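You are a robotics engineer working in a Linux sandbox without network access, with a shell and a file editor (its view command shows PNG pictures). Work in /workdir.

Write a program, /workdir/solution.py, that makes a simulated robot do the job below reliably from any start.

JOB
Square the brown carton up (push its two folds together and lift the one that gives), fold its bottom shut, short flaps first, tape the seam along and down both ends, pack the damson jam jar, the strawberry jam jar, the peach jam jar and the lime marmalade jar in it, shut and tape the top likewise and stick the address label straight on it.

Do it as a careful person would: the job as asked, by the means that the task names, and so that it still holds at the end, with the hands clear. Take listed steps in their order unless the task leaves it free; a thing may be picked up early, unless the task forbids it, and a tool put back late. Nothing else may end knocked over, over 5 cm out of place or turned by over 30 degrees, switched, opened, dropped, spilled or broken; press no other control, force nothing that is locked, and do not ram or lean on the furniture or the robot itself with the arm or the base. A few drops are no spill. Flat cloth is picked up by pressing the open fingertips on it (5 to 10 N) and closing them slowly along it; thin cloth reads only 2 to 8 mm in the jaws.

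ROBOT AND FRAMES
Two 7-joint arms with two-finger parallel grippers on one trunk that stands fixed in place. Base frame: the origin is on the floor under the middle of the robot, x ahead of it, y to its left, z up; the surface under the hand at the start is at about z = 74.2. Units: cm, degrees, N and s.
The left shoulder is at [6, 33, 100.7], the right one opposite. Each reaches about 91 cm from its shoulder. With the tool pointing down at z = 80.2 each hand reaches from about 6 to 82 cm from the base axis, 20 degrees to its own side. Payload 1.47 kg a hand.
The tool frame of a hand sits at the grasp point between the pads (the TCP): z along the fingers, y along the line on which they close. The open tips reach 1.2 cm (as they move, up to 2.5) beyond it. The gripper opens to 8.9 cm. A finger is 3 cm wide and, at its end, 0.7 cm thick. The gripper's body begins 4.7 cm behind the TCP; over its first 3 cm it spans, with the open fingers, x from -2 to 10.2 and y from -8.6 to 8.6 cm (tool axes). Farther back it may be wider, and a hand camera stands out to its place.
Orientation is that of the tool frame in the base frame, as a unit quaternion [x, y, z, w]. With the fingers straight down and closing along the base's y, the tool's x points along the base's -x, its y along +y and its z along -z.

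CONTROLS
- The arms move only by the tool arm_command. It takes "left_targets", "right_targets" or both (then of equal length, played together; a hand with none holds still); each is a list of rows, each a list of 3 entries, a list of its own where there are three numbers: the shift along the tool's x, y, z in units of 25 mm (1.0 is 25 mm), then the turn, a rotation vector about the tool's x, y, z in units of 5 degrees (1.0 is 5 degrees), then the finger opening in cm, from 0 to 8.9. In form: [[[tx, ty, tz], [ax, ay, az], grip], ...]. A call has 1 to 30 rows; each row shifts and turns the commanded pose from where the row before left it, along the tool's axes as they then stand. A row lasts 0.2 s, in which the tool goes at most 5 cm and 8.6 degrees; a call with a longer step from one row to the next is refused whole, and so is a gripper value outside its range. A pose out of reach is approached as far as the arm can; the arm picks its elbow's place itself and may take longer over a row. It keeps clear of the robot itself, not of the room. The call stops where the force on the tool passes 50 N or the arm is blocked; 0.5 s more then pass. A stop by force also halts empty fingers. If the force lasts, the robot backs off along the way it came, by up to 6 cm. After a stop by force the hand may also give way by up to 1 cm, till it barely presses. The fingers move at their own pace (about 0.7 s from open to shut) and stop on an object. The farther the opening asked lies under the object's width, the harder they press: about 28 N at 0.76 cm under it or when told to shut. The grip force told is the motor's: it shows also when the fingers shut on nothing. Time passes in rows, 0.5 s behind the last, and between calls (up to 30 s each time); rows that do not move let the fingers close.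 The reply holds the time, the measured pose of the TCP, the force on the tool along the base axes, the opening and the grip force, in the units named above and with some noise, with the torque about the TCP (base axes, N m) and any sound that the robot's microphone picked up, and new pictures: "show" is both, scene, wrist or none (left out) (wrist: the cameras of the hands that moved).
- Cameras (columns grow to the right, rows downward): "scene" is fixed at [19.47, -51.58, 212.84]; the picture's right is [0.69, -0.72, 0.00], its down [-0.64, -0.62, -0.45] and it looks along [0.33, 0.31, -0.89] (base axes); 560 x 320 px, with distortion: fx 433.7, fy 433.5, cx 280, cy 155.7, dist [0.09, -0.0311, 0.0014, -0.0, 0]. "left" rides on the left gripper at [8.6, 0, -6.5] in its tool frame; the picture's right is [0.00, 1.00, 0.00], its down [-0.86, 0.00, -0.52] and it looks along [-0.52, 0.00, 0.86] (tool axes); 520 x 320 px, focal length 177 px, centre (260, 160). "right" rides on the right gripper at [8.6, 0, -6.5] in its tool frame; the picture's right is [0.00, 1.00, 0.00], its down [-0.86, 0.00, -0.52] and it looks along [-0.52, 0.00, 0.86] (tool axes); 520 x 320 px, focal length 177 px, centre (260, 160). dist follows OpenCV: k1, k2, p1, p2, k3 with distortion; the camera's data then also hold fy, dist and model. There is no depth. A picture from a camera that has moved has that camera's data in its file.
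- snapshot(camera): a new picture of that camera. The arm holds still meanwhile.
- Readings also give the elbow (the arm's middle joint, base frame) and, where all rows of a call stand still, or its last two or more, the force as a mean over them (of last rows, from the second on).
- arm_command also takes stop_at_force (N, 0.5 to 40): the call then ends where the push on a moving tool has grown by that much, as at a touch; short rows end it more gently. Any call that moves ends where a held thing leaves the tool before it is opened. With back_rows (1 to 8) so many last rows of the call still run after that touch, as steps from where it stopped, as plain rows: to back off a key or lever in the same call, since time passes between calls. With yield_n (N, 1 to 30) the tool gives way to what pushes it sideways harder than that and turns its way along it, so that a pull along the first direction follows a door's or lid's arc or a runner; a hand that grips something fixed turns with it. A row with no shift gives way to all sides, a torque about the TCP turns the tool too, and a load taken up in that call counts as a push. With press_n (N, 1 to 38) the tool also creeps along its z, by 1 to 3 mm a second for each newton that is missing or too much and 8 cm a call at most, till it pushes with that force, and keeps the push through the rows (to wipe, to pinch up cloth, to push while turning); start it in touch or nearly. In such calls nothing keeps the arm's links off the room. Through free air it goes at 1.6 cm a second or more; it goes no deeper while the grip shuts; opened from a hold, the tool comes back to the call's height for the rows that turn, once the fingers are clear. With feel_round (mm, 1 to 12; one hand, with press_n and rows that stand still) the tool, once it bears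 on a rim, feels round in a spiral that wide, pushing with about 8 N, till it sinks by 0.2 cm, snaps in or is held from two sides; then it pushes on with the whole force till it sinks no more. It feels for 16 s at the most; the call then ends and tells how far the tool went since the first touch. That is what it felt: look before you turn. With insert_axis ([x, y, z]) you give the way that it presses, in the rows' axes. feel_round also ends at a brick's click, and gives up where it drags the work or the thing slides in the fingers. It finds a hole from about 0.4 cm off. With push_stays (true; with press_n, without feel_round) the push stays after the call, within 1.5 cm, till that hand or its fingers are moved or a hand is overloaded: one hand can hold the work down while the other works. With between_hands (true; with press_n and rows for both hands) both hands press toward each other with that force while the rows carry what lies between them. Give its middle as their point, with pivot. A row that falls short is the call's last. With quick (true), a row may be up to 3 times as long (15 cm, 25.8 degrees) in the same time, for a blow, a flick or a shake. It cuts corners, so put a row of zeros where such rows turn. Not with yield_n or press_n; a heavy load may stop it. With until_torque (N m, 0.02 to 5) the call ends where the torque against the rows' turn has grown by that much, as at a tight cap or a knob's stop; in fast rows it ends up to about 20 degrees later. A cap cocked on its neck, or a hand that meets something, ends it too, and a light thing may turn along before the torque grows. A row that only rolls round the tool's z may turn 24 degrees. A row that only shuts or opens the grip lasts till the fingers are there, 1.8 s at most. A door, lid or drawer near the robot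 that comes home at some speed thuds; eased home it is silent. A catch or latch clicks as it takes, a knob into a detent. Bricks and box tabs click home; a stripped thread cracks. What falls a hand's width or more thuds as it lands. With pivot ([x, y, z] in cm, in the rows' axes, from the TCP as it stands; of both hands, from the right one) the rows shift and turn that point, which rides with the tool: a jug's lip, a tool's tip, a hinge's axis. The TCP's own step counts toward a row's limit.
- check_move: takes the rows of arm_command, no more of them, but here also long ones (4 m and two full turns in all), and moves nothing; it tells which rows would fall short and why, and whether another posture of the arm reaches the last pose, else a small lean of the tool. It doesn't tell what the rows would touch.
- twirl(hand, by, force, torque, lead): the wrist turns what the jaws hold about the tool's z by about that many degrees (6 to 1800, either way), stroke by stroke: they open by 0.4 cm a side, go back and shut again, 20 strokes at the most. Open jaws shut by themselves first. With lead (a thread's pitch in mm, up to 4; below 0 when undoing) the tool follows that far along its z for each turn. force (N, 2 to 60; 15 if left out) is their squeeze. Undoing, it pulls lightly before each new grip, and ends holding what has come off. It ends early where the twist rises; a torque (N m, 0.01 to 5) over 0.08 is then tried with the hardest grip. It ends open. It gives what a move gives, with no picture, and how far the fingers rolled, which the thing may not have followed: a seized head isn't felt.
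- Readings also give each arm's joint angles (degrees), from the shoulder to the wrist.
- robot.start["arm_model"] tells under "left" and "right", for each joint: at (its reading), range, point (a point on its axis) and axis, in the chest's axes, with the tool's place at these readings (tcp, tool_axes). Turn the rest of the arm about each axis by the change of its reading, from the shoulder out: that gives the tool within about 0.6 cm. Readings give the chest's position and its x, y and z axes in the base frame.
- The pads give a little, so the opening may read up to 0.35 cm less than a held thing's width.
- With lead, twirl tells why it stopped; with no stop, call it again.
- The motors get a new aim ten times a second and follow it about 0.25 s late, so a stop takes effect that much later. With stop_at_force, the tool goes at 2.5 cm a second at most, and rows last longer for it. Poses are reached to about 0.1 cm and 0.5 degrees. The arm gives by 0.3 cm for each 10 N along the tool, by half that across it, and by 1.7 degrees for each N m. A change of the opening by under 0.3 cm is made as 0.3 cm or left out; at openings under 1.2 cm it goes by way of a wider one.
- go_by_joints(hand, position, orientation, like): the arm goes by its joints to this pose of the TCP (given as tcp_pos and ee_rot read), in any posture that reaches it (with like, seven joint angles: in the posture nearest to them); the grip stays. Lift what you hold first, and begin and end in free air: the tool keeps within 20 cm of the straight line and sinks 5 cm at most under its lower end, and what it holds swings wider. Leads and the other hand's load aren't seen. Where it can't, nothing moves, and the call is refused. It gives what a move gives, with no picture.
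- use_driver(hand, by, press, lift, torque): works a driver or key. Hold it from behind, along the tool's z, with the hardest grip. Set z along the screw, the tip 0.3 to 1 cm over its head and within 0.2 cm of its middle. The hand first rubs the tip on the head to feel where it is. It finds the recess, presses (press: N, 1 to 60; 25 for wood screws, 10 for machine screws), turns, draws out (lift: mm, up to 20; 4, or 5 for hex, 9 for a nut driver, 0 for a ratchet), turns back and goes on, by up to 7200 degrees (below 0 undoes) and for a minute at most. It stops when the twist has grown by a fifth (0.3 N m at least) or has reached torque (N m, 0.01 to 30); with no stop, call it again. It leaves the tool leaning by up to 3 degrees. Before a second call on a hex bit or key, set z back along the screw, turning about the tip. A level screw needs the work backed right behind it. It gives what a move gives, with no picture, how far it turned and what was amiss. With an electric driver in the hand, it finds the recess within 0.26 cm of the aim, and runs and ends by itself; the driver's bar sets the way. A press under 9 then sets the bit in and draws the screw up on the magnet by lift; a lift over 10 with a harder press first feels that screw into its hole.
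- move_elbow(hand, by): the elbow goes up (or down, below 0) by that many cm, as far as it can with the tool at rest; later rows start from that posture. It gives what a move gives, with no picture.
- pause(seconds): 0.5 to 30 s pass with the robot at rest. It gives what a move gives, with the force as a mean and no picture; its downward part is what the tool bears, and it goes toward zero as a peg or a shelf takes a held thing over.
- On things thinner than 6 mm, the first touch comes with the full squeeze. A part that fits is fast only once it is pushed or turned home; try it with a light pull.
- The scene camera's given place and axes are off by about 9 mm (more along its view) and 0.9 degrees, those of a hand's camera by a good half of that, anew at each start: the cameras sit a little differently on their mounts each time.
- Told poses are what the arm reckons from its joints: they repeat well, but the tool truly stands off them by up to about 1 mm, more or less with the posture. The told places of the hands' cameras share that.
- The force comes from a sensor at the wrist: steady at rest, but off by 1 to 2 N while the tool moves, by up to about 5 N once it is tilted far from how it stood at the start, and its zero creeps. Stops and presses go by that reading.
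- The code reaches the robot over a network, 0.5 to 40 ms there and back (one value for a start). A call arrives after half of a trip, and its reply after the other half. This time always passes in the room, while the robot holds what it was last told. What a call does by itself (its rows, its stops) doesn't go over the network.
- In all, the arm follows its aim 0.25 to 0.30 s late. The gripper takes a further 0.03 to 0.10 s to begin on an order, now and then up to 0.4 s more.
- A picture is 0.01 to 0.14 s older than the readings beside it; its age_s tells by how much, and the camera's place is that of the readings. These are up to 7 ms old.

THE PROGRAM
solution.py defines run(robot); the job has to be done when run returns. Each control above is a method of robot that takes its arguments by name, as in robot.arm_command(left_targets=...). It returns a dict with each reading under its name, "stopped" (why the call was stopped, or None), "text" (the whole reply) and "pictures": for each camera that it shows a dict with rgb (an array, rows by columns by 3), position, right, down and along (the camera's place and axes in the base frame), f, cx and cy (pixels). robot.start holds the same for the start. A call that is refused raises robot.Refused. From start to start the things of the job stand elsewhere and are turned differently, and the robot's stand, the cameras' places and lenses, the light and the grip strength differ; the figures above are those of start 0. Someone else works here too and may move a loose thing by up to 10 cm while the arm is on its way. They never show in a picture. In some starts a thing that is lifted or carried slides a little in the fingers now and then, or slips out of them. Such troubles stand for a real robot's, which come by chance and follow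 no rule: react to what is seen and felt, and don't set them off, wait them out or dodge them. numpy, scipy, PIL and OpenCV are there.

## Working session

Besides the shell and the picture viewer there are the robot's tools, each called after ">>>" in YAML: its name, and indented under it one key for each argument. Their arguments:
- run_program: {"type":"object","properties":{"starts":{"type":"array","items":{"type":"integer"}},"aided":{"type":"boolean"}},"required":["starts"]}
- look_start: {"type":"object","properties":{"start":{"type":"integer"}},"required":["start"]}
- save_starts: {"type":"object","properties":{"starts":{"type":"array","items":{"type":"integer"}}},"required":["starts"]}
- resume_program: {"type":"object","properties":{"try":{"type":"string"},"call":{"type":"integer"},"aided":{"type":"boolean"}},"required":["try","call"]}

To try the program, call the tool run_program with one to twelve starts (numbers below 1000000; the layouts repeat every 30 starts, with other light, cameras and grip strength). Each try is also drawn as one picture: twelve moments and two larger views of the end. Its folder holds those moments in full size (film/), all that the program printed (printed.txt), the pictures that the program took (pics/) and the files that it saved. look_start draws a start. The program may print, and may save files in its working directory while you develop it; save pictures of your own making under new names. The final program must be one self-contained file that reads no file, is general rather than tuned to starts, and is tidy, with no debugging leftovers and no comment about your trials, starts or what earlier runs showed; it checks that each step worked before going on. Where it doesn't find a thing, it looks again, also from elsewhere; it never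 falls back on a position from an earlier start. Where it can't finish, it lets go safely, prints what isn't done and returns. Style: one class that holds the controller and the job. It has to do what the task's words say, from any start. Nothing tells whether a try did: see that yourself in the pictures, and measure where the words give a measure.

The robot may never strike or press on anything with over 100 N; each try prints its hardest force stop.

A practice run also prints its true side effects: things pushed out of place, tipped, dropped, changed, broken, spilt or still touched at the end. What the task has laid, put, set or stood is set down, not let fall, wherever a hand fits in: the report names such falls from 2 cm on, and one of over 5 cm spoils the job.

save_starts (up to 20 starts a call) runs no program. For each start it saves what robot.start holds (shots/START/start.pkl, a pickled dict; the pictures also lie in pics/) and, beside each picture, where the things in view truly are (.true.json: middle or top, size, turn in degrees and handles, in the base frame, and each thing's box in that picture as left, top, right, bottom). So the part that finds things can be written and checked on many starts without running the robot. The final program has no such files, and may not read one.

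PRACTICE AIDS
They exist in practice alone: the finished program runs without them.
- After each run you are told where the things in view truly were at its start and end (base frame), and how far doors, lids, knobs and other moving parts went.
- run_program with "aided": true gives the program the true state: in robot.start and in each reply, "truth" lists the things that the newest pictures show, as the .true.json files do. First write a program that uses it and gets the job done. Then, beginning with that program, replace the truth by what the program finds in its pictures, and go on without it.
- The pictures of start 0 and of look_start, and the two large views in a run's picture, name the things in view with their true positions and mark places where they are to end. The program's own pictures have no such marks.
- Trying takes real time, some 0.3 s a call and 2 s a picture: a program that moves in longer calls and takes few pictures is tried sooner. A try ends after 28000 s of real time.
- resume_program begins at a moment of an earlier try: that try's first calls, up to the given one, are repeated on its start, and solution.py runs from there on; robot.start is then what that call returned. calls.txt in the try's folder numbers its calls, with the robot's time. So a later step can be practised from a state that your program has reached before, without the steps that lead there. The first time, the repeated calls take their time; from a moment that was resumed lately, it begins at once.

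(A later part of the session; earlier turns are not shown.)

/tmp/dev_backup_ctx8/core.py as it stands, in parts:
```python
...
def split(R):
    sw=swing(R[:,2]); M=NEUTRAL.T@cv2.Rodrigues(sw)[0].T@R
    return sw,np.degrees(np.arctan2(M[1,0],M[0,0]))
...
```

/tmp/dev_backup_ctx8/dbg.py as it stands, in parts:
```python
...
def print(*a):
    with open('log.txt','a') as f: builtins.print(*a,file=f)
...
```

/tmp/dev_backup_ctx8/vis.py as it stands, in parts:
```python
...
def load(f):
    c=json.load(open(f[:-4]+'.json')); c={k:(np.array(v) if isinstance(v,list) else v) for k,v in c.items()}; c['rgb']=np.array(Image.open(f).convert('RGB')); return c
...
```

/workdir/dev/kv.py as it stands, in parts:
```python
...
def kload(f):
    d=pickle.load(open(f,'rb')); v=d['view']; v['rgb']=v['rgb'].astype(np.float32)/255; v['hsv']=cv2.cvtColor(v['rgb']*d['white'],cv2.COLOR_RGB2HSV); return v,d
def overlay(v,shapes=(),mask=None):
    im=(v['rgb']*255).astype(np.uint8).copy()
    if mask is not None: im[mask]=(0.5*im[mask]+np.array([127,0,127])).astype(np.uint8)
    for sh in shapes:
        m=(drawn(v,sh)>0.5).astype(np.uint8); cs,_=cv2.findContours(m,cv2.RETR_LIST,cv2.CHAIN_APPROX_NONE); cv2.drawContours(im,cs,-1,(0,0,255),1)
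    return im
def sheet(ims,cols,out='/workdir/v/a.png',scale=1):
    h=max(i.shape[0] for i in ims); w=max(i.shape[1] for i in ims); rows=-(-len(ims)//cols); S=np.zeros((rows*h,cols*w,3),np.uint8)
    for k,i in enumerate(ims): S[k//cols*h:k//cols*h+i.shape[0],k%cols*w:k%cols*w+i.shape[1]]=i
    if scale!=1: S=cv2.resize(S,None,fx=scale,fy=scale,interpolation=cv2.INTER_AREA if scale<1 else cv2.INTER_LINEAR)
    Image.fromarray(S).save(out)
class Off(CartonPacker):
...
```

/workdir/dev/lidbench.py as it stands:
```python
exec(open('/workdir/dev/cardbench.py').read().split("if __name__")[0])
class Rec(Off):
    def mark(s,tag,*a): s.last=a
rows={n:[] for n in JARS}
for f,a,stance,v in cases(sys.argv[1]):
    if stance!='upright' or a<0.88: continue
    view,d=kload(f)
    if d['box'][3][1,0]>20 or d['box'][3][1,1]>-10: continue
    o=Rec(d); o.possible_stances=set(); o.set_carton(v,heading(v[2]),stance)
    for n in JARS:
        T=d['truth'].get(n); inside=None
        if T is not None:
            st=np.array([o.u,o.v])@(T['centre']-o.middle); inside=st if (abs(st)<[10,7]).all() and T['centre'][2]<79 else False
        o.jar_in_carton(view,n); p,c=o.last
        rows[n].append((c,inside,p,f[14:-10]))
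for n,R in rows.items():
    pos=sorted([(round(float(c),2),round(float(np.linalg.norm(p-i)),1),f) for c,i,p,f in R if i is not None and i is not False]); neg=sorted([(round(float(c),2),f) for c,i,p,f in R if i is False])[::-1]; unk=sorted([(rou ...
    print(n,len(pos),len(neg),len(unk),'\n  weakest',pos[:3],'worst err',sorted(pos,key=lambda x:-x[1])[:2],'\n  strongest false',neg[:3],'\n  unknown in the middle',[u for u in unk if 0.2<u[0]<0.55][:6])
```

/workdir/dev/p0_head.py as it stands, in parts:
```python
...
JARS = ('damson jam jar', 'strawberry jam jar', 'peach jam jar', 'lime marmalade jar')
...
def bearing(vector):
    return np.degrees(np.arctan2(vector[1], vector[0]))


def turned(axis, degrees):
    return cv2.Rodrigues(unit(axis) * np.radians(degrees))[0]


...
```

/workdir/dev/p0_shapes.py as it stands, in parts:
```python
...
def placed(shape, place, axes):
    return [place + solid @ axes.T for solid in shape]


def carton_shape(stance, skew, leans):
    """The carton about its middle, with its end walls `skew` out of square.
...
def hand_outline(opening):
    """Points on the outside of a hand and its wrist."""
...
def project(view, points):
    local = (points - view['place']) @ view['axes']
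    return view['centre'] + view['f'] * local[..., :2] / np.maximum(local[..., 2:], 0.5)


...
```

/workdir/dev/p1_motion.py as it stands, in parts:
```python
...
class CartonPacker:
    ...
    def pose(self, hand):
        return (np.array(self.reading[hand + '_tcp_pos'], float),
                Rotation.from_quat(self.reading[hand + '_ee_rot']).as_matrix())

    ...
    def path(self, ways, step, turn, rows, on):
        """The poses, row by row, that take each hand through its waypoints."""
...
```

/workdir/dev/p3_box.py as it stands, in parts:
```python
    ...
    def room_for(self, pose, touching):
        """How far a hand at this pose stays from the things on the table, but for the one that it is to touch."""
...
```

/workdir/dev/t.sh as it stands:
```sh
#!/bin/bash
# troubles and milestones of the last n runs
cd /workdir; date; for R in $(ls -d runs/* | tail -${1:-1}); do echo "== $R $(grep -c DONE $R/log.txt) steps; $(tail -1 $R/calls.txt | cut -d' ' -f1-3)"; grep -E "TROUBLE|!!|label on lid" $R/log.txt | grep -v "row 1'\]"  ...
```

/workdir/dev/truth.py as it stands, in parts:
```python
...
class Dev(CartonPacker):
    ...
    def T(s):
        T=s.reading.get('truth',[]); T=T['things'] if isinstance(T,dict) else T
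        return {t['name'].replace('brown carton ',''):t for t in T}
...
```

```bash
cd /workdir && dev/t.sh 8 220 8; grep -E "lid lime|lid peach" runs/071_start55/log.txt runs/071_start57/log.txt | head -20;  (timeout 500 python3 dev/lidbench.py '071*' | tail -30)
```

```text
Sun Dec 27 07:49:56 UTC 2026
== runs/071_start39 13 steps; 533 1023.9 s
528 label on lid [-0.3   0.05] 0.69
== runs/071_start41 13 steps; 568 1094.6 s
  !! 490 go_by_joints the robot refused a move (it found no way there; nothing moved)
564 label on lid [-0.16 -0.13] 0.01
== runs/071_start46 13 steps; 578 1111.6 s
  !! 185 stopped (left hand): the arm was blocked [] [[-8, 52, 96, 76, 70, -35, -92], [-10, -49, 40, 140, 38, 22, 119]]
185 TROUBLE hard stop
  !! 187 stopped (right hand): the force on the tool passed its limit at 50 N (the readings are from after the stop); t [] [[-8, 35, 75, 85, 56, -8, -73], [-8, -48, 39, 142, 39, 20, 117]]
187 TROUBLE hard stop
  !! 189 stopped (left hand): the force on the tool passed its limit at 50 N (the readings are from after the stop); th [] [[-10, 8, 48, 99, 31, 29, -42], [-5, -46, 39, 141, 40, 21, 115]]
189 TROUBLE hard stop
  !! 489  ["right hand : row 2 (row 2: the arm would meet the robot's body; short by 0.5 cm and 0.0 degrees)"] [[2, 56, 45, 85, 60, 12, -37], [-37, -56, 90, 137, 176, 0, 9]]
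  !! 499 go_by_joints the robot refused a move (it found no way there; nothing moved)
== runs/071_start52 13 steps; 571 1090.8 s
  !! 157  ['left hand : row 14 (row 14: the arm is stretched; short by 2.1 cm and 0.0 degrees)'] [[12, 77, 78, 24, 145, -48, -151], [-4, -5, 13, 116, 43, 29, 98]]
566 label on lid [-0.19  0.11] 0.3
== runs/071_start54 13 steps; 584 1112.7 s
  !! 502 go_by_joints the robot refused a move (it found no way there; nothing moved)
580 label on lid [-0.32 -0.15] -2.19
== runs/071_start55 10 steps; 548 933.5 s
134 TROUBLE the tape gun hangs askew in the fingers
355 TROUBLE the fingers came down on the strawberry jam jar
439 TROUBLE the lime marmalade jar is not to be seen in the carton
465 TROUBLE the lime marmalade jar is not to be seen standing on the table
  (+3 alike)
Stopped because the lime marmalade jar is not to be seen standing on the table. Not done: packing th
== runs/071_start56 13 steps; 572 1090.0 s
  !! 488 go_by_joints the robot refused a move (it found no way there; nothing moved)
568 label on lid [-0.47  0.06] -1.12
== runs/071_start57 10 steps; 558 948.2 s
304 TROUBLE the fingers missed the damson jam jar
378 TROUBLE the fingers came down on the peach jam jar
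449 TROUBLE the lime marmalade jar is not to be seen in the carton
475 TROUBLE the lime marmalade jar is not to be seen standing on the table
  (+4 alike)
Stopped because the lime marmalade jar is not to be seen standing on the table. Not done: packing th
runs/071_start55/log.txt:410 lid peach jam jar [ 5. -3.] 0.85
runs/071_start55/log.txt:439 lid lime marmalade jar [-11.  -8.] 0.0
runs/071_start55/log.txt:439 lid peach jam jar [ 5. -3.] 0.84
runs/071_start55/log.txt:445 lid lime marmalade jar [-11.  -8.] 0.0
runs/071_start55/log.txt:445 lid peach jam jar [ 5. -3.] 0.84
runs/071_start55/log.txt:471 lid lime marmalade jar [-2.4 -3.8] 0.01
runs/071_start55/log.txt:471 lid peach jam jar [ 5. -3.] 0.83
runs/071_start55/log.txt:497 lid lime marmalade jar [-11.  -8.] 0.0
runs/071_start55/log.txt:497 lid peach jam jar [ 4.8 -3. ] 0.83
runs/071_start55/log.txt:523 lid lime marmalade jar [-2.4 -4.4] 0.03
runs/071_start55/log.txt:523 lid peach jam jar [ 5. -3.] 0.84
runs/071_start57/log.txt:386 lid peach jam jar [ 4.8 -0.8] 0.02
runs/071_start57/log.txt:402 lid peach jam jar [5.6 0.6] 0.23
runs/071_start57/log.txt:420 lid peach jam jar [ 4.6 -2.6] 0.84
runs/071_start57/log.txt:449 lid lime marmalade jar [-11.  -8.] 0.0
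runs/071_start57/log.txt:449 lid peach jam jar [ 4.6 -2.6] 0.85
runs/071_start57/log.txt:455 lid lime marmalade jar [-11.  -8.] 0.0
runs/071_start57/log.txt:455 lid peach jam jar [ 4.6 -2.6] 0.84
runs/071_start57/log.txt:481 lid lime marmalade jar [-11.  -8.] 0.0
runs/071_start57/log.txt:481 lid peach jam jar [ 4.6 -2.6] 0.84
damson jam jar 44 1 0 
  weakest [(0.67, 0.0, '071_start57/k386'), (0.68, 0.1, '071_start57/k481'), (0.68, 0.1, '071_start57/k507')] worst err [(0.68, 0.2, '071_start55/k363'), (0.68, 0.2, '071_start55/k497')] 
  strongest false [(0.0, '071_start57/k312')] 
  unknown in the middle []
strawberry jam jar 35 10 0 
  weakest [(0.8, 0.0, '071_start57/k386'), (0.82, 0.0, '071_start57/k481'), (0.82, 0.0, '071_start57/k507')] worst err [(0.84, 0.2, '071_start55/k410'), (0.85, 0.2, '071_start52/k330')] 
  strongest false [(0.1, '071_start46/k320'), (0.06, '071_start56/k308'), (0.05, '071_start57/k345')] 
  unknown in the middle []
peach jam jar 25 20 0 
  weakest [(0.81, 0.1, '071_start54/k396'), (0.82, 0.1, '071_start54/k367'), (0.83, 0.1, '071_start55/k471')] worst err [(0.83, 0.3, '071_start39/k351'), (0.83, 0.2, '071_start39/k337')] 
  strongest false [(0.45, '071_start46/k334'), (0.38, '071_start56/k337'), (0.32, '071_start41/k330')] 
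  unknown in the middle []
lime marmalade jar 17 28 0 
  weakest [(0.0, 8.1, '071_start41/k380'), (0.0, 8.4, '071_start57/k455'), (0.0, 8.5, '071_start55/k445')] worst err [(0.0, 8.6, '071_start55/k439'), (0.0, 8.5, '071_start55/k445')] 
  strongest false [(0.0, '071_start57/k420'), (0.0, '071_start57/k402'), (0.0, '071_start57/k386')] 
  unknown in the middle []
```

```bash
cd /workdir && cat dev/kv.py; python3 - <<'E'
exec(open('/workdir/dev/cardbench.py').read().split("if __name__")[0])
ims=[]
for f in ['runs/071_start55/k439_right.pkl','runs/071_start57/k449_right.pkl','runs/071_start41/k380_right.pkl','runs/071_start39/k365_right.pkl']:
    import glob,os
    if not os.path.exists(f): print('no',f); continue
    view,d=kload(f); T=d['truth']['lime marmalade jar']; p=project(view,np.array(T['centre'])+3.1*Z)
    c,r=int(p[0]),int(p[1]); print(f,d['white'],view['hsv'][r-3:r+4,c-3:c+4].reshape(-1,3).mean(0),view['rgb'][r,c])
    im=np.uint8(255*view['rgb'][r-50:r+50,c-70:c+70]); ims.append(cv2.resize(im,None,fx=3,fy=3))
cv2.imwrite('v/a.png',np.hstack(ims)[...,::-1])
E
```

```text
# offline helpers for saved views
import glob,pickle,sys
exec(''.join(open(f).read() for f in sorted(glob.glob('/workdir/dev/p[0-9]_*.py'))))
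from PIL import Image
np.set_printoptions(precision=2,suppress=True,linewidth=200)
def kload(f):
    d=pickle.load(open(f,'rb')); v=d['view']; v['rgb']=v['rgb'].astype(np.float32)/255; v['hsv']=cv2.cvtColor(v['rgb']*d['white'],cv2.COLOR_RGB2HSV); return v,d
def overlay(v,shapes=(),mask=None):
    im=(v['rgb']*255).astype(np.uint8).copy()
    if mask is not None: im[mask]=(0.5*im[mask]+np.array([127,0,127])).astype(np.uint8)
    for sh in shapes:
        m=(drawn(v,sh)>0.5).astype(np.uint8); cs,_=cv2.findContours(m,cv2.RETR_LIST,cv2.CHAIN_APPROX_NONE); cv2.drawContours(im,cs,-1,(0,0,255),1)
    return im
def sheet(ims,cols,out='/workdir/v/a.png',scale=1):
    h=max(i.shape[0] for i in ims); w=max(i.shape[1] for i in ims); rows=-(-len(ims)//cols); S=np.zeros((rows*h,cols*w,3),np.uint8)
    for k,i in enumerate(ims): S[k//cols*h:k//cols*h+i.shape[0],k%cols*w:k%cols*w+i.shape[1]]=i
    if scale!=1: S=cv2.resize(S,None,fx=scale,fy=scale,interpolation=cv2.INTER_AREA if scale<1 else cv2.INTER_LINEAR)
    Image.fromarray(S).save(out)
class Off(CartonPacker):
    def __init__(s,d=None):
        if d: s.mat=d['mat']; s.middle,s.u,s.stance,s.leans=d['box']; s.v=np.cross(Z,s.u); s.jars={}; s.packed=[]; s.gun=d.get('gun')
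    def mark(s,tag,*v): print('  ',tag,*[np.round(x,2) if x is not None and not isinstance(x,str) else x for x in v])
runs/071_start55/k439_right.pkl [0.97 1.01 1.02] [92.97  0.81  0.26] [0.15 0.26 0.05]
runs/071_start57/k449_right.pkl [0.96 0.99 1.06] [94.39  0.87  0.25] [0.14 0.26 0.04]
runs/071_start41/k380_right.pkl [1.01 0.99 1.01] [98.35  0.8   0.24] [0.12 0.25 0.05]
no runs/071_start39/k365_right.pkl
```

View /workdir/v/a.png

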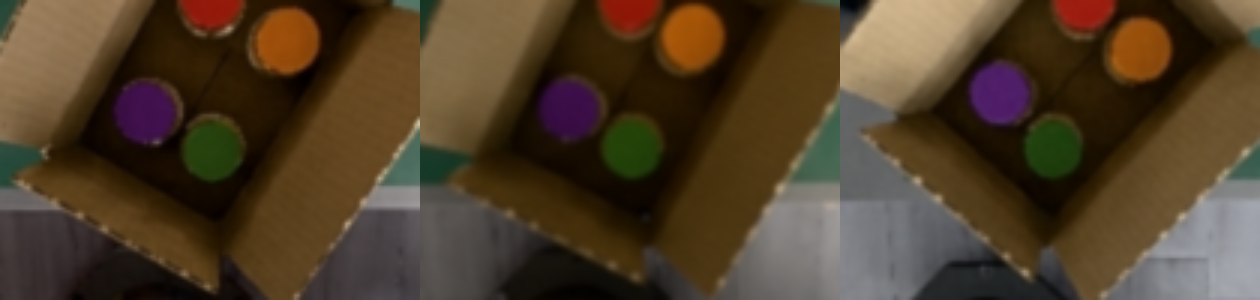

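```bash
cd /workdir && python3 - <<'E'
exec(open('/workdir/dev/cardbench.py').read().split("if __name__")[0])
import glob
rows={n:[] for n in JARS}
for f in sorted(glob.glob('runs/0[67]*/k*_right.pkl')):
    d=pickle.load(open(f,'rb'))
    if d['box'][2]!='upright' or d['box'][3][1,0]>20 or d['box'][3][1,1]>-10 or d['pose'][0][2]<105: continue
    view,d=kload(f)
    for n in JARS:
        T=d['truth'].get(n)
        if T and np.linalg.norm((np.array(T['centre'])-d['box'][0])[:2])<8 and T['centre'][2]<79 and np.linalg.norm((view['place']-d['box'][0])[:2])<8:
            p=project(view,np.array(T['centre'])+3.1*Z); c,r=int(p[0]),int(p[1])
            rows[n].append(np.median(view['hsv'][r-3:r+4,c-3:c+4].reshape(-1,3),axis=0))
for n,R in rows.items():
    R=np.array(R); R[:,0]=(R[:,0]+30)%360-30; print(n,len(R)); print(np.percentile(R,[0,2,50,98,100],axis=0).T)
E
```

```text
Traceback (most recent call last):
  File "<stdin>", line 6, in <module>
IndexError: too many indices for array: array is 1-dimensional, but 2 were indexed
```

```bash
cd /workdir && sed -n '/^15[0-9] /,/^19[0-9] TROUBLE/p' runs/071_start46/log.txt | cut -c1-230 | head -60; grep -B8 -A6 "askew" runs/071_start55/log.txt | cut -c1-200
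```

```text
157 anchored L[-0.2,5.8,5.5] F[1.0,-1.0,20.2] w0.0 [10,92,124,38,91,-55,-137] R[-0.1,1.2,24.3] F[0.2,0.1,3.5] w2.2 [-7,-11,14,123,48,29,95] roller[2.3,-0.1,1.5]
158 roll -0.3 1.5 24 90 f=0.6,7.0 at [-0.5,1.5] aim [-0.5,1.1] F[0.5,-0.1,3.2] LF[0.9,-0.9,20.4] rip, rip
159 roll -2.3 1.5 29 90 f=0.1,7.2 at [-2.5,1.5] aim [-2.5,1.0] F[-0.1,-0.2,3.4] LF[0.9,-0.8,20.4] rip
160 roll -4.3 1.5 35 90 f=-0.1,7.2 at [-4.5,1.4] aim [-4.6,0.9] F[-0.2,0.1,3.4] LF[0.9,-0.8,20.4] rip
161 roll -6.3 1.4 40 90 f=0.7,6.8 at [-6.5,1.4] aim [-6.6,0.8] F[0.6,-0.2,3.0] LF[0.7,-0.7,20.3] rip
162 roll -7.8 1.4 45 90 f=0.1,7.7 at [-7.9,1.3] aim [-8.2,0.7] F[-0.1,-0.3,3.9] LF[0.8,-0.8,20.4] rip
163 roll -9.1 1.3 48 90 f=0.2,7.7 at [-9.3,1.3] aim [-9.5,0.6] F[0.1,-0.1,3.9] LF[0.7,-0.6,20.3] rip
164 roll -10.3 1.3 48 90 f=-0.2,4.6 at [-10.4,1.3] aim [-10.4,1.0] F[-0.3,-0.3,0.8] LF[0.9,-0.7,20.4]
165 roll -10.8 1.2 49 108 f=-2.6,1.1 at [-11.1,0.9] aim [-10.8,1.0] F[-2.7,-0.2,-2.7] LF[0.5,-0.6,20.4]
166 roll -11.2 1.0 50 126 f=-0.4,0.5 at [-11.2,1.0] aim [-11.1,0.8] F[-0.5,-0.3,-3.3] LF[0.9,-0.7,20.4]
167 roll -11.5 0.6 51 144 f=-0.1,-0.1 at [-11.4,0.7] aim [-11.4,0.6] F[-0.2,-0.3,-3.9] LF[0.5,-0.6,20.5]
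168 roll -11.8 0.2 52 162 f=-2.4,1.4 at [-11.7,0.4] aim [-11.5,0.2] F[-2.6,-0.1,-2.4] LF[0.8,-0.8,20.4]
169 roll -11.8 -0.3 54 180 f=-3.0,0.2 at [-11.9,-0.2] aim [-11.5,-0.1] F[-3.2,-0.1,-3.6] LF[0.6,-0.7,20.4]
170 roll -11.9 -0.9 54 180 f=-4.4,0.3 at [-11.8,-0.7] aim [-11.3,-0.6] F[-4.6,-0.2,-3.5] LF[0.8,-0.5,20.3] rip
171 roll -11.8 -2.4 54 180 f=-4.7,0.5 at [-11.8,-2.3] aim [-11.2,-2.1] F[-4.8,-0.1,-3.3] LF[0.9,-0.6,20.4] rip
172 roll -11.8 -3.9 54 180 f=-4.4,0.3 at [-11.8,-3.7] aim [-11.2,-3.6] F[-4.5,-0.0,-3.5] LF[1.2,-0.7,20.3] rip
173 roll -11.8 -5.4 54 180 f=-5.2,0.2 at [-11.8,-5.3] aim [-11.2,-5.1] F[-5.3,-0.2,-3.6] LF[1.0,-0.6,20.4]
173 down near wall L[-0.2,5.9,5.5] F[1.0,-0.6,20.4] w0.0 [11,92,124,38,91,-55,-138] R[-23.8,1.2,13.0] F[-5.3,-0.2,-3.6] w2.2 [-18,-34,79,159,52,-22,121] roller[-11.8,-0.1,-5.3]
174 roll -11.8 -6.8 54 180 f=-4.0,0.1 at [-11.8,-6.7] aim [-11.3,-6.5] F[-4.1,0.1,-3.7] LF[1.1,-0.7,20.4]
175 roll -11.8 -6.8 48 180 f=-3.8,-0.3 at [-11.8,-6.8] aim [-11.2,-6.5] F[-4.0,0.1,-4.1] LF[1.0,-0.6,20.4]
176 roll -11.8 -6.8 44 180 f=-6.7,2.4 at [-11.7,-6.6] aim [-11.1,-6.5] F[-6.9,-0.2,-1.4] LF[1.5,-0.6,20.3]
177 roll -11.7 -6.8 41 180 f=-9.4,3.4 at [-11.9,-6.5] aim [-11.1,-6.6] F[-9.6,-0.7,-0.4] LF[3.5,-0.2,19.9]
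178 roll -11.9 -6.8 38 180 f=-10.8,5.2 at [-12.1,-6.4] aim [-11.3,-6.6] F[-11.0,-0.5,1.4] LF[4.5,-0.3,19.7]
179 roll -12.1 -6.8 35 180 f=-10.4,5.8 at [-12.3,-6.3] aim [-11.4,-6.6] F[-10.6,-1.1,2.0] LF[5.8,0.2,19.9]
179 tilted L[-0.0,5.9,5.5] F[5.8,0.2,19.9] w0.0 [11,92,124,37,91,-55,-138] R[-19.4,1.2,15.2] F[-10.6,-1.1,2.0] w2.2 [9,-24,35,156,42,-11,118] roller[-12.3,-0.0,-6.3]
180 off wall L[-0.0,5.9,5.5] F[4.5,0.0,20.4] w0.0 [11,92,124,37,91,-55,-138] R[-24.3,1.2,13.7] F[-0.3,-0.3,-4.0] w2.2 [-6,-32,63,158,49,-13,124] roller[-15.0,-0.1,-6.7]
181 cut L[-0.0,5.9,5.5] F[4.9,0.1,20.1] w0.0 [11,92,124,37,91,-55,-138] R[-20.9,1.2,32.3] F[-0.7,-0.2,-4.5] w2.2 [-10,-49,40,139,38,23,119] roller[-11.5,-0.0,12.0] snap
      babo=90.2 baw=91.0 lbo=89.9 fbo=90.2 rbo=89.9 lw=89.0 rw=89.0 lt=0.0 | bc[0.4,-7.0,0.0] baw[0.2,7.4,0.0] lw[-9.9,-0.1,0.0] rw[10.5,0.5,0.0] -38.0
  !! 185 stopped (left hand): the arm was blocked; the commanded pose is now the measured one [] [[-8, 52, 96, 76, 70, -35, -92], [-10, -49, 40, 140, 38, 22, 119]]
185 TROUBLE hard stop L[-0.9,10.4,37.0] F[0.5,-0.4,-1.3] w0.0 [-8,52,96,76,70,-35,-92] R[-20.6,1.1,32.0] F[0.2,-0.7,-3.4] w2.2 [-10,-49,40,140,38,22,119] roller[-11.2,-0.1,11.7]
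  !! 187 stopped (right hand): the force on the tool passed its limit at 50 N (the readings are from after the stop); t [] [[-8, 35, 75, 85, 56, -8, -73], [-8, -48, 39, 142, 39, 20, 117]]
187 TROUBLE hard stop L[-1.6,2.5,40.0] F[-0.9,-0.3,-1.4] w8.9 [-8,35,75,85,56,-8,-73] R[-20.5,0.9,31.6] F[-1.1,0.0,-2.7] w2.2 [-8,-48,39,142,39,20,117] roller[-10.9,0.0,11.4]
  !! 189 stopped (left hand): the force on the tool passed its limit at 50 N (the readings are from after the stop); th [] [[-10, 8, 48, 99, 31, 29, -42], [-5, -46, 39, 141, 40, 21, 115]]
189 TROUBLE hard stop L[-9.6,6.3,30.6] F[4.0,-1.8,1.6] w8.6 [-10,8,48,99,31,29,-42] R[-22.9,2.0,30.3] F[-3.6,1.2,-7.7] w2.2 [-5,-46,39,141,40,21,115] roller[-14.0,1.4,9.7]
194 gun down L[-54.5,28.2,24.8] F[0.2,0.3,-0.2] w8.8 [-8,-29,2,119,1,90,-6] R[27.8,-28.4,-10.0] F[-3.2,-1.4,8.7] w2.2 [-34,36,7,107,90,18,-119]
200 gun fit [ 68.86 -58.17   5.82] 0.9
206 carton fit on flaps [ 61.39 -20.22 -39.13  -0.15  90.    72.74 112.2 ] 0.95
206 carton fit on flaps [ 61.28 -20.35 -39.63  -0.45  51.14  20.64  35.1 ] 0.8
206 carton fit on flaps [ 61.33 -20.24 -39.49  -0.52  90.    76.41  60.54] 0.93
      flaps front bottom flap=90.2 left bottom flap=89.9 back bottom flap=90.2 right bottom flap=89.9 left top flap=0.0 front top flap=0.1
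      true [61.5,-20.2,85.8] -38.2 wall 89.0
209 carton fit on flaps [ 61.39 -20.22 -38.32  -0.63  90.    90.    90.  ] 0.97
      true [61.5,-20.2,85.8] -38.2 wall 89.0
209 tape [0.46 0.44 0.45 0.43 0.43 0.43 0.41]
213 tape [0.26 0.27 0.29]
217 tape [0.52 0.53 0.53]
217 DONE shutting and taping its bottom L[-53.2,29.6,24.9] F[0.2,0.2,0.0] w8.8 [-8,-29,1,119,1,89,-6] R[-2.3,-21.9,26.9] F[-0.5,-0.4,-0.2] w8.9 [-4,-13,0,102,0,90,-4]
219 carton fit on flaps [ 61.36 -20.2  -38.45  -0.14  90.    90.    90.  ] 0.97
      true [61.5,-20.2,85.8] -38.2 wall 89.0
237 on lid L[-7.0,-0.1,5.0] F[0.7,-0.4,4.7] w0.0 [20,26,24,106,-53,12,138] R[7.1,0.0,5.3] F[-0.6,0.4,6.0] w0.0 [-2,17,5,107,26,41,-67]
238 swivelled L[-3.0,-2.2,5.0] F[-3.3,0.4,6.2] w0.0 [-5,62,68,81,-34,40,52] R[6.1,-12.7,5.3] F[1.9,2.1,6.4] w0.0 [0,-3,-1,137,1,20,-2]
      lbo=89.9 rbo=89.9 lw=89.0 fbo=90.2 rw=89.0 babo=90.2 baw=91.0 lt=0.0 ft=0.4 | bc[-3.2,-12.2,0.0] lw[-5.4,-0.1,0.0] rw[9.2,-14.3,0.0] baw[7.1,-2.1,0.0] -83.0
244 carton fit on flaps [ 58.22 -27.06 -83.4   -0.2   90.    90.    90.  ] 0.97
      true [58.3,-27.0,85.8] -83.2 wall 89.0
250 clamped L[-10.3,0.9,-0.2] F[-10.1,-0.1,1.1] w0.0 [0,77,62,111,0,-60,-46] R[10.8,0.6,-0.3] F[10.1,-0.9,0.7] w0.0 [-98,84,75,124,-2,30,-83]
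251 turned L[-10.7,0.0,6.9] F[-11.6,0.6,-0.3] w0.0 [11,47,27,77,40,52,13] R[10.5,-0.3,7.1] F[11.0,-0.7,-0.6] w0.0 [-59,53,54,80,4,88,-1]
253 down L[-10.5,-0.1,-0.4] F[-11.4,0.0,5.4] w0.0 [11,54,27,78,42,47,7] R[10.5,-0.1,-0.5] F[10.5,-1.7,7.6] w0.0 [-57,59,49,82,2,82,-6]
      rw=89.0 lw=89.1 lbo=89.8 rbo=89.8 rt=-0.0 lt=0.0 fbo=90.2 babo=90.1 baw=91.0 ft=0.4 | bc[-0.1,0.2,7.1] rw[10.2,0.3,-0.1] lw[-10.1,0.1,-0.1] baw[0.1,0.2,-7.2] None
262 carton fit lying [ 57.68 -26.87 -88.85  -0.07   0.03   0.    -0.01] 0.98
      true [57.9,-26.9,81.5] -89.2 wall 89.0
      lbo=90.0 fbo=90.3 lw=88.8 babo=90.3 baw=91.2 rbo=90.0 lt=0.0 ft=1.0 bat=2.0 | bc[0.2,-7.0,0.0] lw[-10.2,-0.2,0.0] baw[-0.3,7.4,0.0] -30.0
121 carton fit on flaps [ 58.98 -11.6  -29.49  -0.29  90.    90.    90.  ] 0.98
      true [59.1,-11.6,85.8] -29.7 wall 88.9
125 gun fit [ 67.33 -47.28   4.07] 0.88
129 gun fit [ 67.24 -47.33   4.08] 0.88
131 at gun L[-4.9,-0.1,5.9] F[1.4,0.1,18.7] w3.6 [87,26,-39,109,122,-3,-97] R[22.5,-30.5,-10.3] F[0.2,-0.1,-0.2] w6.5 [-70,57,65,123,53,-27,-100]
133 gun level L[-4.9,-0.1,5.9] F[1.2,-0.6,18.8] w3.6 [87,26,-39,109,122,-3,-97] R[20.1,-32.2,10.9] F[0.1,0.0,-4.2] w2.2 [-14,10,-3,102,4,57,-20]
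134 gun in hand [58.03  0.67 -0.76] 0.97
134 TROUBLE the tape gun hangs askew in the fingers L[-4.9,-0.1,5.9] F[1.2,-0.6,18.8] w3.6 [87,26,-39,109,122,-3,-97] R[20.1,-32.2,10.9] F[0.1,0.0,-4.2] w2.2 [-14,10,-3,102,4,57,-20] roller[32.2,-29.0
138 gun down L[-4.9,-0.1,5.9] F[2.5,-0.6,17.9] w3.6 [87,26,-40,109,122,-3,-97] R[22.9,-30.5,-9.4] F[-4.9,-3.3,21.1] w2.2 [-33,31,20,114,119,6,-141]
144 carton fit on flaps [ 58.97 -11.63 -29.46  -0.38  90.    90.    90.  ] 0.98
      true [59.1,-11.6,85.8] -29.7 wall 88.9
148 gun fit [ 67.7  -47.44   3.95] 0.88
152 gun fit [ 67.71 -47.47   3.74] 0.88
154 at gun L[-4.9,-0.1,5.9] F[1.0,-0.5,19.0] w3.7 [87,26,-40,109,122,-3,-97] R[23.0,-30.5,-10.3] F[-0.2,-0.5,0.0] w6.5 [-68,54,61,123,50,-26,-95]
```

```bash
cd /workdir && cat > dev/lidhsv.py <<'E'
exec(open('/workdir/dev/cardbench.py').read().split("if __name__")[0])
import glob
rows={n:[] for n in JARS}
for f in sorted(glob.glob('runs/0[67]*/k*_right.pkl')):
    d=pickle.load(open(f,'rb'))
    if np.ndim(d['box'][3])<2 or d['box'][2]!='upright' or d['box'][3][1,0]>20 or d['box'][3][1,1]>-10 or d['pose'][0][2]<105: continue
    view,d=kload(f)
    for n in JARS:
        T=d['truth'].get(n)
        if T and np.linalg.norm((np.array(T['centre'])-d['box'][0])[:2])<8 and T['centre'][2]<79 and np.linalg.norm((view['place']-d['box'][0])[:2])<8:
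            p=project(view,np.array(T['centre'])+3.1*Z); c,r=int(p[0]),int(p[1])
            rows[n].append(np.median(view['hsv'][r-3:r+4,c-3:c+4].reshape(-1,3),axis=0))
for n,R in rows.items():
    R=np.array(R); R[:,0]=(R[:,0]+30)%360-30; print(n,len(R)); print(np.percentile(R,[0,2,50,98,100],axis=0).T)
E
python3 dev/lidhsv.py; grep -B12 -A8 "came down\|missed" runs/071_start57/log.txt | grep -v "carton fit\|true\|lid " | cut -c1-220
```

```text
damson jam jar 180
[[273.   274.94 279.89 284.63 285.76]
 [  0.56   0.57   0.65   0.83   0.86]
 [  0.24   0.27   0.54   0.67   0.69]]
strawberry jam jar 136
[[2.18 2.55 5.61 8.44 8.6 ]
 [0.79 0.8  0.87 0.96 0.96]
 [0.44 0.51 0.74 0.91 0.92]]
peach jam jar 92
[[23.87 24.2  28.48 30.2  30.23]
 [ 0.77  0.79  0.9   0.97  0.97]
 [ 0.5   0.54  0.66  0.97  0.97]]
lime marmalade jar 43
[[ 86.31  87.    96.83 107.59 108.13]
 [  0.51   0.53   0.72   0.87   0.87]
 [  0.23   0.24   0.32   0.5    0.51]]
284 splayed L[-4.1,11.1,6.7] F[0.8,-3.5,-0.2] w0.3 [-47,84,75,114,-22,13,0] R[0.0,-11.6,7.6] F[-0.8,4.5,2.0] w0.0 [-12,3,23,127,6,43,129]
      bat=-60.8 ft=-62.5 baw=90.8 lt=-0.0 rt=-0.0 lw=89.2 babo=90.0 fbo=90.1 lbo=89.7 | bc[-0.2,6.6,-0.2] baw[-0.1,-7.9,-0.3] lw[-10.3,-0.6,-0.2] -33.0
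      flaps left top flap=-0.0 back top flap=-34.1 front top flap=-27.2 right top flap=-0.0 left bottom flap=89.7 back bottom flap=89.9
298 DONE opening it wide L[-43.8,29.1,31.5] F[0.0,0.0,-0.3] w8.8 [-6,-29,1,119,0,90,-6] R[-5.9,-3.3,31.0] F[0.3,0.2,-0.8] w8.9 [0,-8,25,105,-4,65,27]
301 fit damson jam jar [66.86 30.52] 0.91
301 fit strawberry jam jar None 0
301 fit peach jam jar [66.21 16.54] 0.94
301 fit lime marmalade jar None 0
304 TROUBLE the fingers missed the damson jam jar L[-15.9,40.6,-2.8] F[0.1,0.1,0.2] w0.0 [-1,30,3,114,-5,14,3] R[2.0,-27.0,33.5] F[0.3,0.6,-0.6] w8.9 [-4,-13,0,102,0,91,-4]
314 fit damson jam jar [57.45 31.44] 0.94
314 fit strawberry jam jar [54.18 24.39] 0.85
314 fit peach jam jar [66.49 16.58] 0.88
314 fit lime marmalade jar [58.21 15.89] 0.88
319 fit damson jam jar [57.39 31.39] 0.95
319 fit strawberry jam jar [53.96 24.39] 0.96
--
359 DONE packing the strawberry jam jar L[-43.3,29.8,30.7] F[-0.2,0.1,-0.1] w6.2 [-7,-29,1,119,0,90,-5] R[-6.3,-3.6,31.1] F[0.5,-0.2,-1.1] w8.9 [-47,-23,62,106,16,67,12]
362 fit peach jam jar [66.28 16.67] 0.86
362 fit lime marmalade jar [58.14 15.94] 0.89
365 jar gripped L[-8.4,28.8,-2.6] F[-0.4,-0.1,2.6] w5.0 [7,33,8,108,-27,19,37] R[1.8,-27.0,33.5] F[0.2,0.7,-1.1] w8.9 [-4,-13,0,102,0,90,-4]
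369 jar down L[-8.0,16.0,-2.3] F[-0.1,-0.4,-0.1] w5.0 [0,33,24,114,-20,16,-3] R[1.8,-27.0,33.5] F[0.5,0.5,-1.1] w8.9 [-4,-13,0,102,0,90,-4]
      ft=-27.2 fbo=90.0 lw=89.2 lbo=89.7 lt=-0.9 babo=89.9 rbo=89.7 baw=90.8 | bc[-0.1,7.4,-0.3] djj[-4.1,3.1,-1.2] sjj[5.0,2.9,-1.2] lw[-10.2,0.2,-0.2] baw[-0.1,-7.1,-0.2] -33.0
376 fit peach jam jar [59.8  5.9] 0.94
376 fit lime marmalade jar [58.19 16.03] 0.94
378 TROUBLE the fingers came down on the peach jam jar L[-43.3,29.7,30.6] F[-0.2,-0.1,-0.1] w6.2 [-8,-29,2,118,1,90,-6] R[-8.8,15.9,0.3] F[0.4,1.2,-1.4] w7.2 [24,49,17,71,-15,61,-22]
388 fit peach jam jar [60.03  5.93] 0.96
388 fit lime marmalade jar [58.14 15.97] 0.87
392 fit peach jam jar [59.81  5.92] 0.94
392 fit lime marmalade jar [58.19 16.04] 0.93
394 TROUBLE the fingers came down on the peach jam jar L[-43.2,29.9,31.6] F[-0.1,-0.2,-0.2] w8.9 [-5,-29,0,119,0,90,-5] R[-8.8,15.9,-0.2] F[0.5,0.7,-1.1] w7.2 [19,51,25,70,-22,62,-18]
404 fit peach jam jar [60.1   5.87] 0.94
404 fit lime marmalade jar [58.2  15.86] 0.87
408 fit peach jam jar [60.02  5.92] 0.95
```

```bash
cd /workdir && cat dev/j.py; python3 - <<'E'
import pickle
def calls(run):
    f=open(f'runs/{run}/calls.pkl','rb'); C=[]
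    while True:
        try: C.append(pickle.load(f))
        except EOFError: return C
for run,ns in (('071_start57',(378,394,410)),('071_start55',(355,))):
  for c in calls(run):
    if c['n'] in ns: print(run,c['n'],c['name'],{k:v for k,v in c['kw'].items() if 'targets' not in k}); print(c['after']['text'][:1100])
E
grep -B8 -A6 "came down" runs/071_start55/log.txt | grep -v "carton fit\|true\|lid " | cut -c1-220
```

```text
# j.py run first last : right arm joints per call
import pickle,sys,numpy as np,glob
f=open(glob.glob('/workdir/runs/'+sys.argv[1]+'*')[0]+'/calls.pkl','rb'); h=sys.argv[4] if len(sys.argv)>4 else 'right'
while True:
    try: d=pickle.load(f)
    except EOFError: break
    if int(sys.argv[2])<=d['n']<=int(sys.argv[3]) and d['name']!='snapshot':
        a=d['after']; print(d['n'],d['name'][:6],len(d['kw'].get(h+'_targets',[])) or '',str([int(x) for x in a[h+'_joint angles']]).replace(' ',''),'e',np.round(a[h+'_elbow']).astype(int),'p',np.round(a[h+'_tcp_pos']).astype(int),'F',np.round(a[h+'_contact_force']).astype(int),(a['stopped'] or '')[:30])
071_start57 378 arm_command {'stop_at_force': 6}
clock: 702.4
left_tcp_pos: [38.02, 36.02, 111.97]
left_ee_rot: [1.0, 0.001, -0.001, 0.0]
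left_contact_force: [-0.2, 0.0, -0.1]
left_torque: [0.01, -0.02, 0.0]
left_gripper_width: 6.2
left_finger_force: 0.0
left_joint angles: [-8.3, -29.1, 2.1, 118.9, 1.0, 90.2, -6.4]
left_elbow: [-3.49, 31.41, 128.9]
right_tcp_pos: [59.82, 5.98, 81.46]
right_ee_rot: [0.838, 0.546, 0.0, 0.0]
right_contact_force: [1.0, 0.8, -1.4]
right_torque: [-0.1, 0.15, 0.0]
right_gripper_width: 7.15
right_finger_force: 0.0
right_joint angles: [24.4, 49.3, 17.7, 71.5, -15.2, 61.4, -22.6]
right_elbow: [28.49, -20.98, 115.99]
right joints allow a turn about the tool's z of: [220.0, -170.0]
chest position: [0.01, 0.0, 100.72]
chest axes: [[1.0, 0.0, -0.0001], [0.0, 1.0, 0.0], [0.0001, 0.0, 1.0]]
stopped in row 2 (right hand): the force on the tool changed by as much as was asked; the commanded pose now lies on the row's line, as far along as the tool got
071_start57 394 arm_command {'stop_at_force': 6}
clock: 726.8
left_tcp_pos: [38.03, 36.0, 112.02]
left_ee_rot: [1.0, -0.002, 0.001, -0.002]
left_contact_force: [-0.2, -0.1, -0.2]
left_torque: [0.01, -0.03, -0.01]
left_gripper_width: 8.88
left_finger_force: 0.1
left_joint angles: [-5.0, -29.2, -0.2, 119.0, -0.2, 90.1, -5.4]
left_elbow: [-3.69, 32.22, 128.82]
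right_tcp_pos: [59.89, 5.99, 81.01]
right_ee_rot: [0.84, 0.543, -0.002, 0.003]
right_contact_force: [0.8, 0.3, -1.1]
right_torque: [-0.04, 0.1, 0.0]
right_gripper_width: 7.15
right_finger_force: 0.1
right_joint angles: [19.8, 51.7, 25.5, 70.5, -22.8, 62.9, -18.5]
right_elbow: [29.6, -22.08, 115.2]
right joints allow a turn about the tool's z of: [220.0, -170.0]
chest position: [0.0, 0.0, 100.72]
chest axes: [[1.0, 0.0, 0.0], [0.0, 1.0, 0.0], [0.0, 0.0, 1.0]]
stopped in row 2 (right hand): the force on the tool changed by as much as was asked; the commanded pose now lies on the row's line, as far along as the tool got
071_start57 410 arm_command {'stop_at_force': 6}
clock: 750.4
left_tcp_pos: [38.03, 36.02, 112.02]
left_ee_rot: [1.0, 0.001, -0.001, -0.001]
left_contact_force: [-0.1, 0.0, 0.0]
left_torque: [0.0, -0.01, 0.0]
left_gripper_width: 8.88
left_finger_force: 0.0
left_joint angles: [-7.5, -29.1, 1.6, 118.9, 0.7, 90.2, -6.1]
left_elbow: [-3.61, 31.61, 128.89]
right_tcp_pos: [60.05, 5.88, 78.68]
right_ee_rot: [0.566, 0.824, 0.0, -0.003]
right_contact_force: [0.4, 0.0, -1.0]
right_torque: [-0.01, 0.04, 0.0]
right_gripper_width: 7.15
right_finger_force: 0.0
right_joint angles: [18.4, 54.1, 27.0, 71.1, -24.6, 60.6, -63.1]
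right_elbow: [30.4, -22.42, 114.09]
right joints allow a turn about the tool's z of: [260.0, -120.0]
chest position: [0.0, 0.0, 100.72]
chest axes: [[1.0, 0.0, -0.0001], [0.0, 1.0, 0.0001], [0.0001, -0.0001, 1.0]]
071_start55 355 arm_command {'stop_at_force': 6}
clock: 663.8
left_tcp_pos: [38.04, 35.94, 111.99]
left_ee_rot: [1.0, -0.001, 0.002, 0.0]
left_contact_force: [0.3, 0.0, 0.2]
left_torque: [-0.01, 0.04, 0.0]
left_gripper_width: 6.24
left_finger_force: 0.1
left_joint angles: [-8.0, -29.3, 1.9, 119.1, 0.9, 90.0, -6.4]
left_elbow: [-3.6, 31.5, 128.79]
right_tcp_pos: [54.28, 11.71, 79.03]
right_ee_rot: [0.856, 0.479, 0.171, -0.094]
right_contact_force: [-0.4, -0.4, -0.5]
right_torque: [0.08, -0.09, -0.01]
right_gripper_width: 7.2
right_finger_force: 0.0
right_joint angles: [27.1, 38.8, 15.8, 103.2, -7.2, 17.9, -14.4]
right_elbow: [25.19, -21.59, 120.42]
right joints allow a turn about the tool's z of: [230.0, -190.0]
chest position: [-0.01, -0.0, 100.7]
chest axes: [[1.0, 0.0, 0.0], [0.0, 1.0, 0.0], [0.0, 0.0, 1.0]]
stopped in row 2 (right hand): the force on the tool changed by as much as was asked; the commanded pose now lies on the row's line, as far along as the tool got
339 fit peach jam jar None 0
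339 fit lime marmalade jar [63.65 15.03] 0.91
342 jar gripped L[-15.1,40.9,-2.6] F[0.4,0.0,0.7] w5.0 [-1,31,3,114,12,16,-27] R[2.4,-26.9,33.6] F[-0.3,-0.5,-0.1] w8.9 [-5,-13,0,102,0,90,-4]
346 jar down L[-15.8,18.2,-2.6] F[0.8,0.0,0.2] w5.0 [28,19,-5,132,-22,8,36] R[2.4,-26.9,33.6] F[-0.5,-0.4,-0.2] w8.9 [-5,-13,0,102,0,90,-4]
      lw=89.0 ft=-27.1 lt=-1.1 lbo=89.7 fbo=90.0 babo=90.0 rbo=89.7 baw=91.0 | bc[-0.1,7.3,-0.3] djj[-4.4,3.0,-1.2] lw[-10.2,0.1,-0.3] baw[0.1,-7.1,-0.3] -33.0
353 fit strawberry jam jar [54.28 11.86] 0.88
353 fit peach jam jar [55.25 21.46] 0.92
353 fit lime marmalade jar [63.99 15.12] 0.93
355 TROUBLE the fingers came down on the strawberry jam jar L[-42.8,29.6,30.7] F[0.3,0.2,0.2] w6.2 [-8,-29,1,119,0,90,-6] R[-16.1,18.6,-2.0] F[-0.1,-0.6,-0.5] w7.2 [27,38,15,103,-7,17,-14]
365 fit strawberry jam jar [57.62 13.37] 0.92
365 fit peach jam jar [55.11 21.65] 0.85
```

```bash
cd /workdir && python3 - <<'E'
exec(open('/workdir/dev/kv.py').read())
import glob
ims=[]
for f in sorted(glob.glob('runs/071_start55/k3[56]*'))[:4]:
    v,d=kload(f); print(f,{n:np.round(t['centre'],1).tolist() for n,t in d['truth'].items() if 'jar' in n}); ims.append(overlay(v))
sheet(ims,2)
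E
python3 dev/j.py 071_start55 350 366
```

```text
runs/071_start55/k353_right.pkl {'damson jam jar': [56.2, -7.1, 78.0], 'strawberry jam jar': [54.1, 11.9, 77.1], 'peach jam jar': [55.2, 21.5, 77.1], 'lime marmalade jar': [63.9, 15.2, 77.1]}
runs/071_start55/k363_right.pkl {'damson jam jar': [56.2, -7.1, 78.0], 'strawberry jam jar': [57.5, 13.6, 77.1], 'peach jam jar': [55.2, 21.5, 77.1], 'lime marmalade jar': [63.9, 15.2, 77.1]}
runs/071_start55/k365_left.pkl {'damson jam jar': [56.2, -7.1, 78.0], 'strawberry jam jar': [57.5, 13.6, 77.1], 'peach jam jar': [55.2, 21.5, 77.1], 'lime marmalade jar': [63.9, 15.2, 77.1]}
runs/071_start55/k369_right.pkl {'damson jam jar': [56.2, -7.1, 78.0], 'strawberry jam jar': [57.5, 13.6, 77.1], 'peach jam jar': [55.2, 21.5, 77.1], 'lime marmalade jar': [63.9, 15.2, 77.1]}
350 arm_co  [-5,-13,0,102,0,90,-4] e [  4 -33 130] p [ 46 -36 114] F [0 0 0] 
351 go_by_  [-5,-13,0,102,0,90,-4] e [  4 -33 130] p [ 46 -36 114] F [0 0 0] 
352 arm_co 14 [22,23,20,110,-2,26,-16] e [ 20 -25 126] p [52  9 88] F [0 0 0] 
354 arm_co 3 [25,32,17,106,-5,21,-15] e [ 23 -23 123] p [53 10 83] F [0 0 0] 
355 arm_co 2 [27,38,15,103,-7,17,-14] e [ 25 -22 120] p [54 12 79] F [0 0 0] stopped in row 2 (right hand):
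356 arm_co  [27,38,15,103,-7,17,-14] e [ 25 -22 120] p [54 12 79] F [0 0 0] 
357 go_by_  [27,38,15,103,-7,17,-14] e [ 25 -22 120] p [54 12 79] F [0 0 0] 
358 arm_co 6 [23,21,21,89,-1,48,-15] e [ 19 -25 126] p [ 54  12 102] F [ 0 -1 -1] 
359 arm_co 1 [23,21,21,89,-1,48,-15] e [ 19 -25 126] p [ 54  12 102] F [0 0 0] 
360 arm_co 2 [23,20,21,82,-1,56,-15] e [ 19 -25 126] p [ 54  12 107] F [0 0 0] 
361 go_by_  [-2,-13,-1,102,0,90,-3] e [  4 -33 130] p [ 46 -36 114] F [0 0 0] 
362 arm_co 6 [7,-9,18,107,-5,65,28] e [  6 -31 130] p [ 51 -12 111] F [-1  0  0] 
364 arm_co  [7,-9,18,107,-5,65,28] e [  6 -31 130] p [ 51 -12 111] F [0 0 0] 
366 arm_co  [7,-9,18,107,-5,66,28] e [  6 -31 130] p [ 51 -12 111] F [0 0 0] 
```

View /workdir/v/a.png

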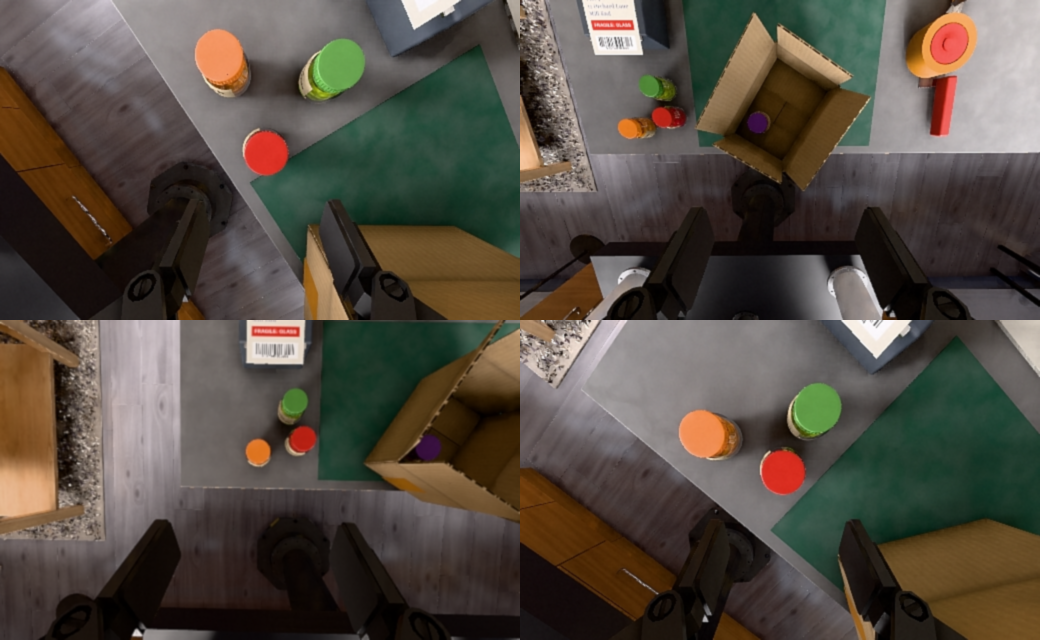

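```bash
cd /workdir && cat > /tmp/a.py <<'E'
exec(open('/workdir/dev/kv.py').read())
def load(run,name):
    f=open(f'/workdir/runs/{run}/{name}.pkl','rb'); C=[]
    while True:
        try: C.append(pickle.load(f))
        except EOFError: return C
for run,n in (('071_start57',378),('071_start57',394),('071_start57',410),('071_start55',355)):
    S=dict(load(run,'states')); c=[c for c in load(run,'calls') if c['n']==n][0]
    o=Off(); o.__dict__.update(S[n-1]); o.reading=c['after']; p=(*o.pose('right'),7.2)
    pts=p[0]+hand_outline(7.2)@p[1].T
    B=np.array([o.u,o.v,Z]); L=(pts-o.middle)@B.T
    sh=placed(carton_shape('upright',0,o.leans),o.middle,turned(Z,bearing(o.u)))
    from scipy.spatial import ConvexHull
    d=np.array([[ (ConvexHull(s).equations[:,:3]@q+ConvexHull(s).equations[:,3]).max() for s in sh] for q in pts])
    i,j=np.unravel_index(d.argmin(),d.shape)
    print(run,n,'room',round(o.room_for(p,None),2),'leans',o.leans[1],'nearest',d.min().round(2),hand_outline(7.2)[i],L[i],'solid',j)
E
python3 /tmp/a.py
```

```text
071_start57 378 room -0.3 leans [  1.36 -29.48 -29.36] nearest 0.47 [-6.  2. -9.] [-5.97 10.24 11.3 ] solid 11
071_start57 394 room -0.53 leans [  1.36 -29.48 -29.36] nearest 0.21 [-6.  2. -9.] [-6.07 10.32 10.9 ] solid 11
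071_start57 410 room 0.27 leans [  1.36 -29.48 -29.36] nearest 1.06 [ -3.8  -4.  -12. ] [-7.76 11.11 11.51] solid 11
071_start55 355 room 1.64 leans [  0.72 -33.28 -27.23] nearest 1.75 [ -3.8   4.  -15. ] [-12.03   8.64  12.29] solid 5
```

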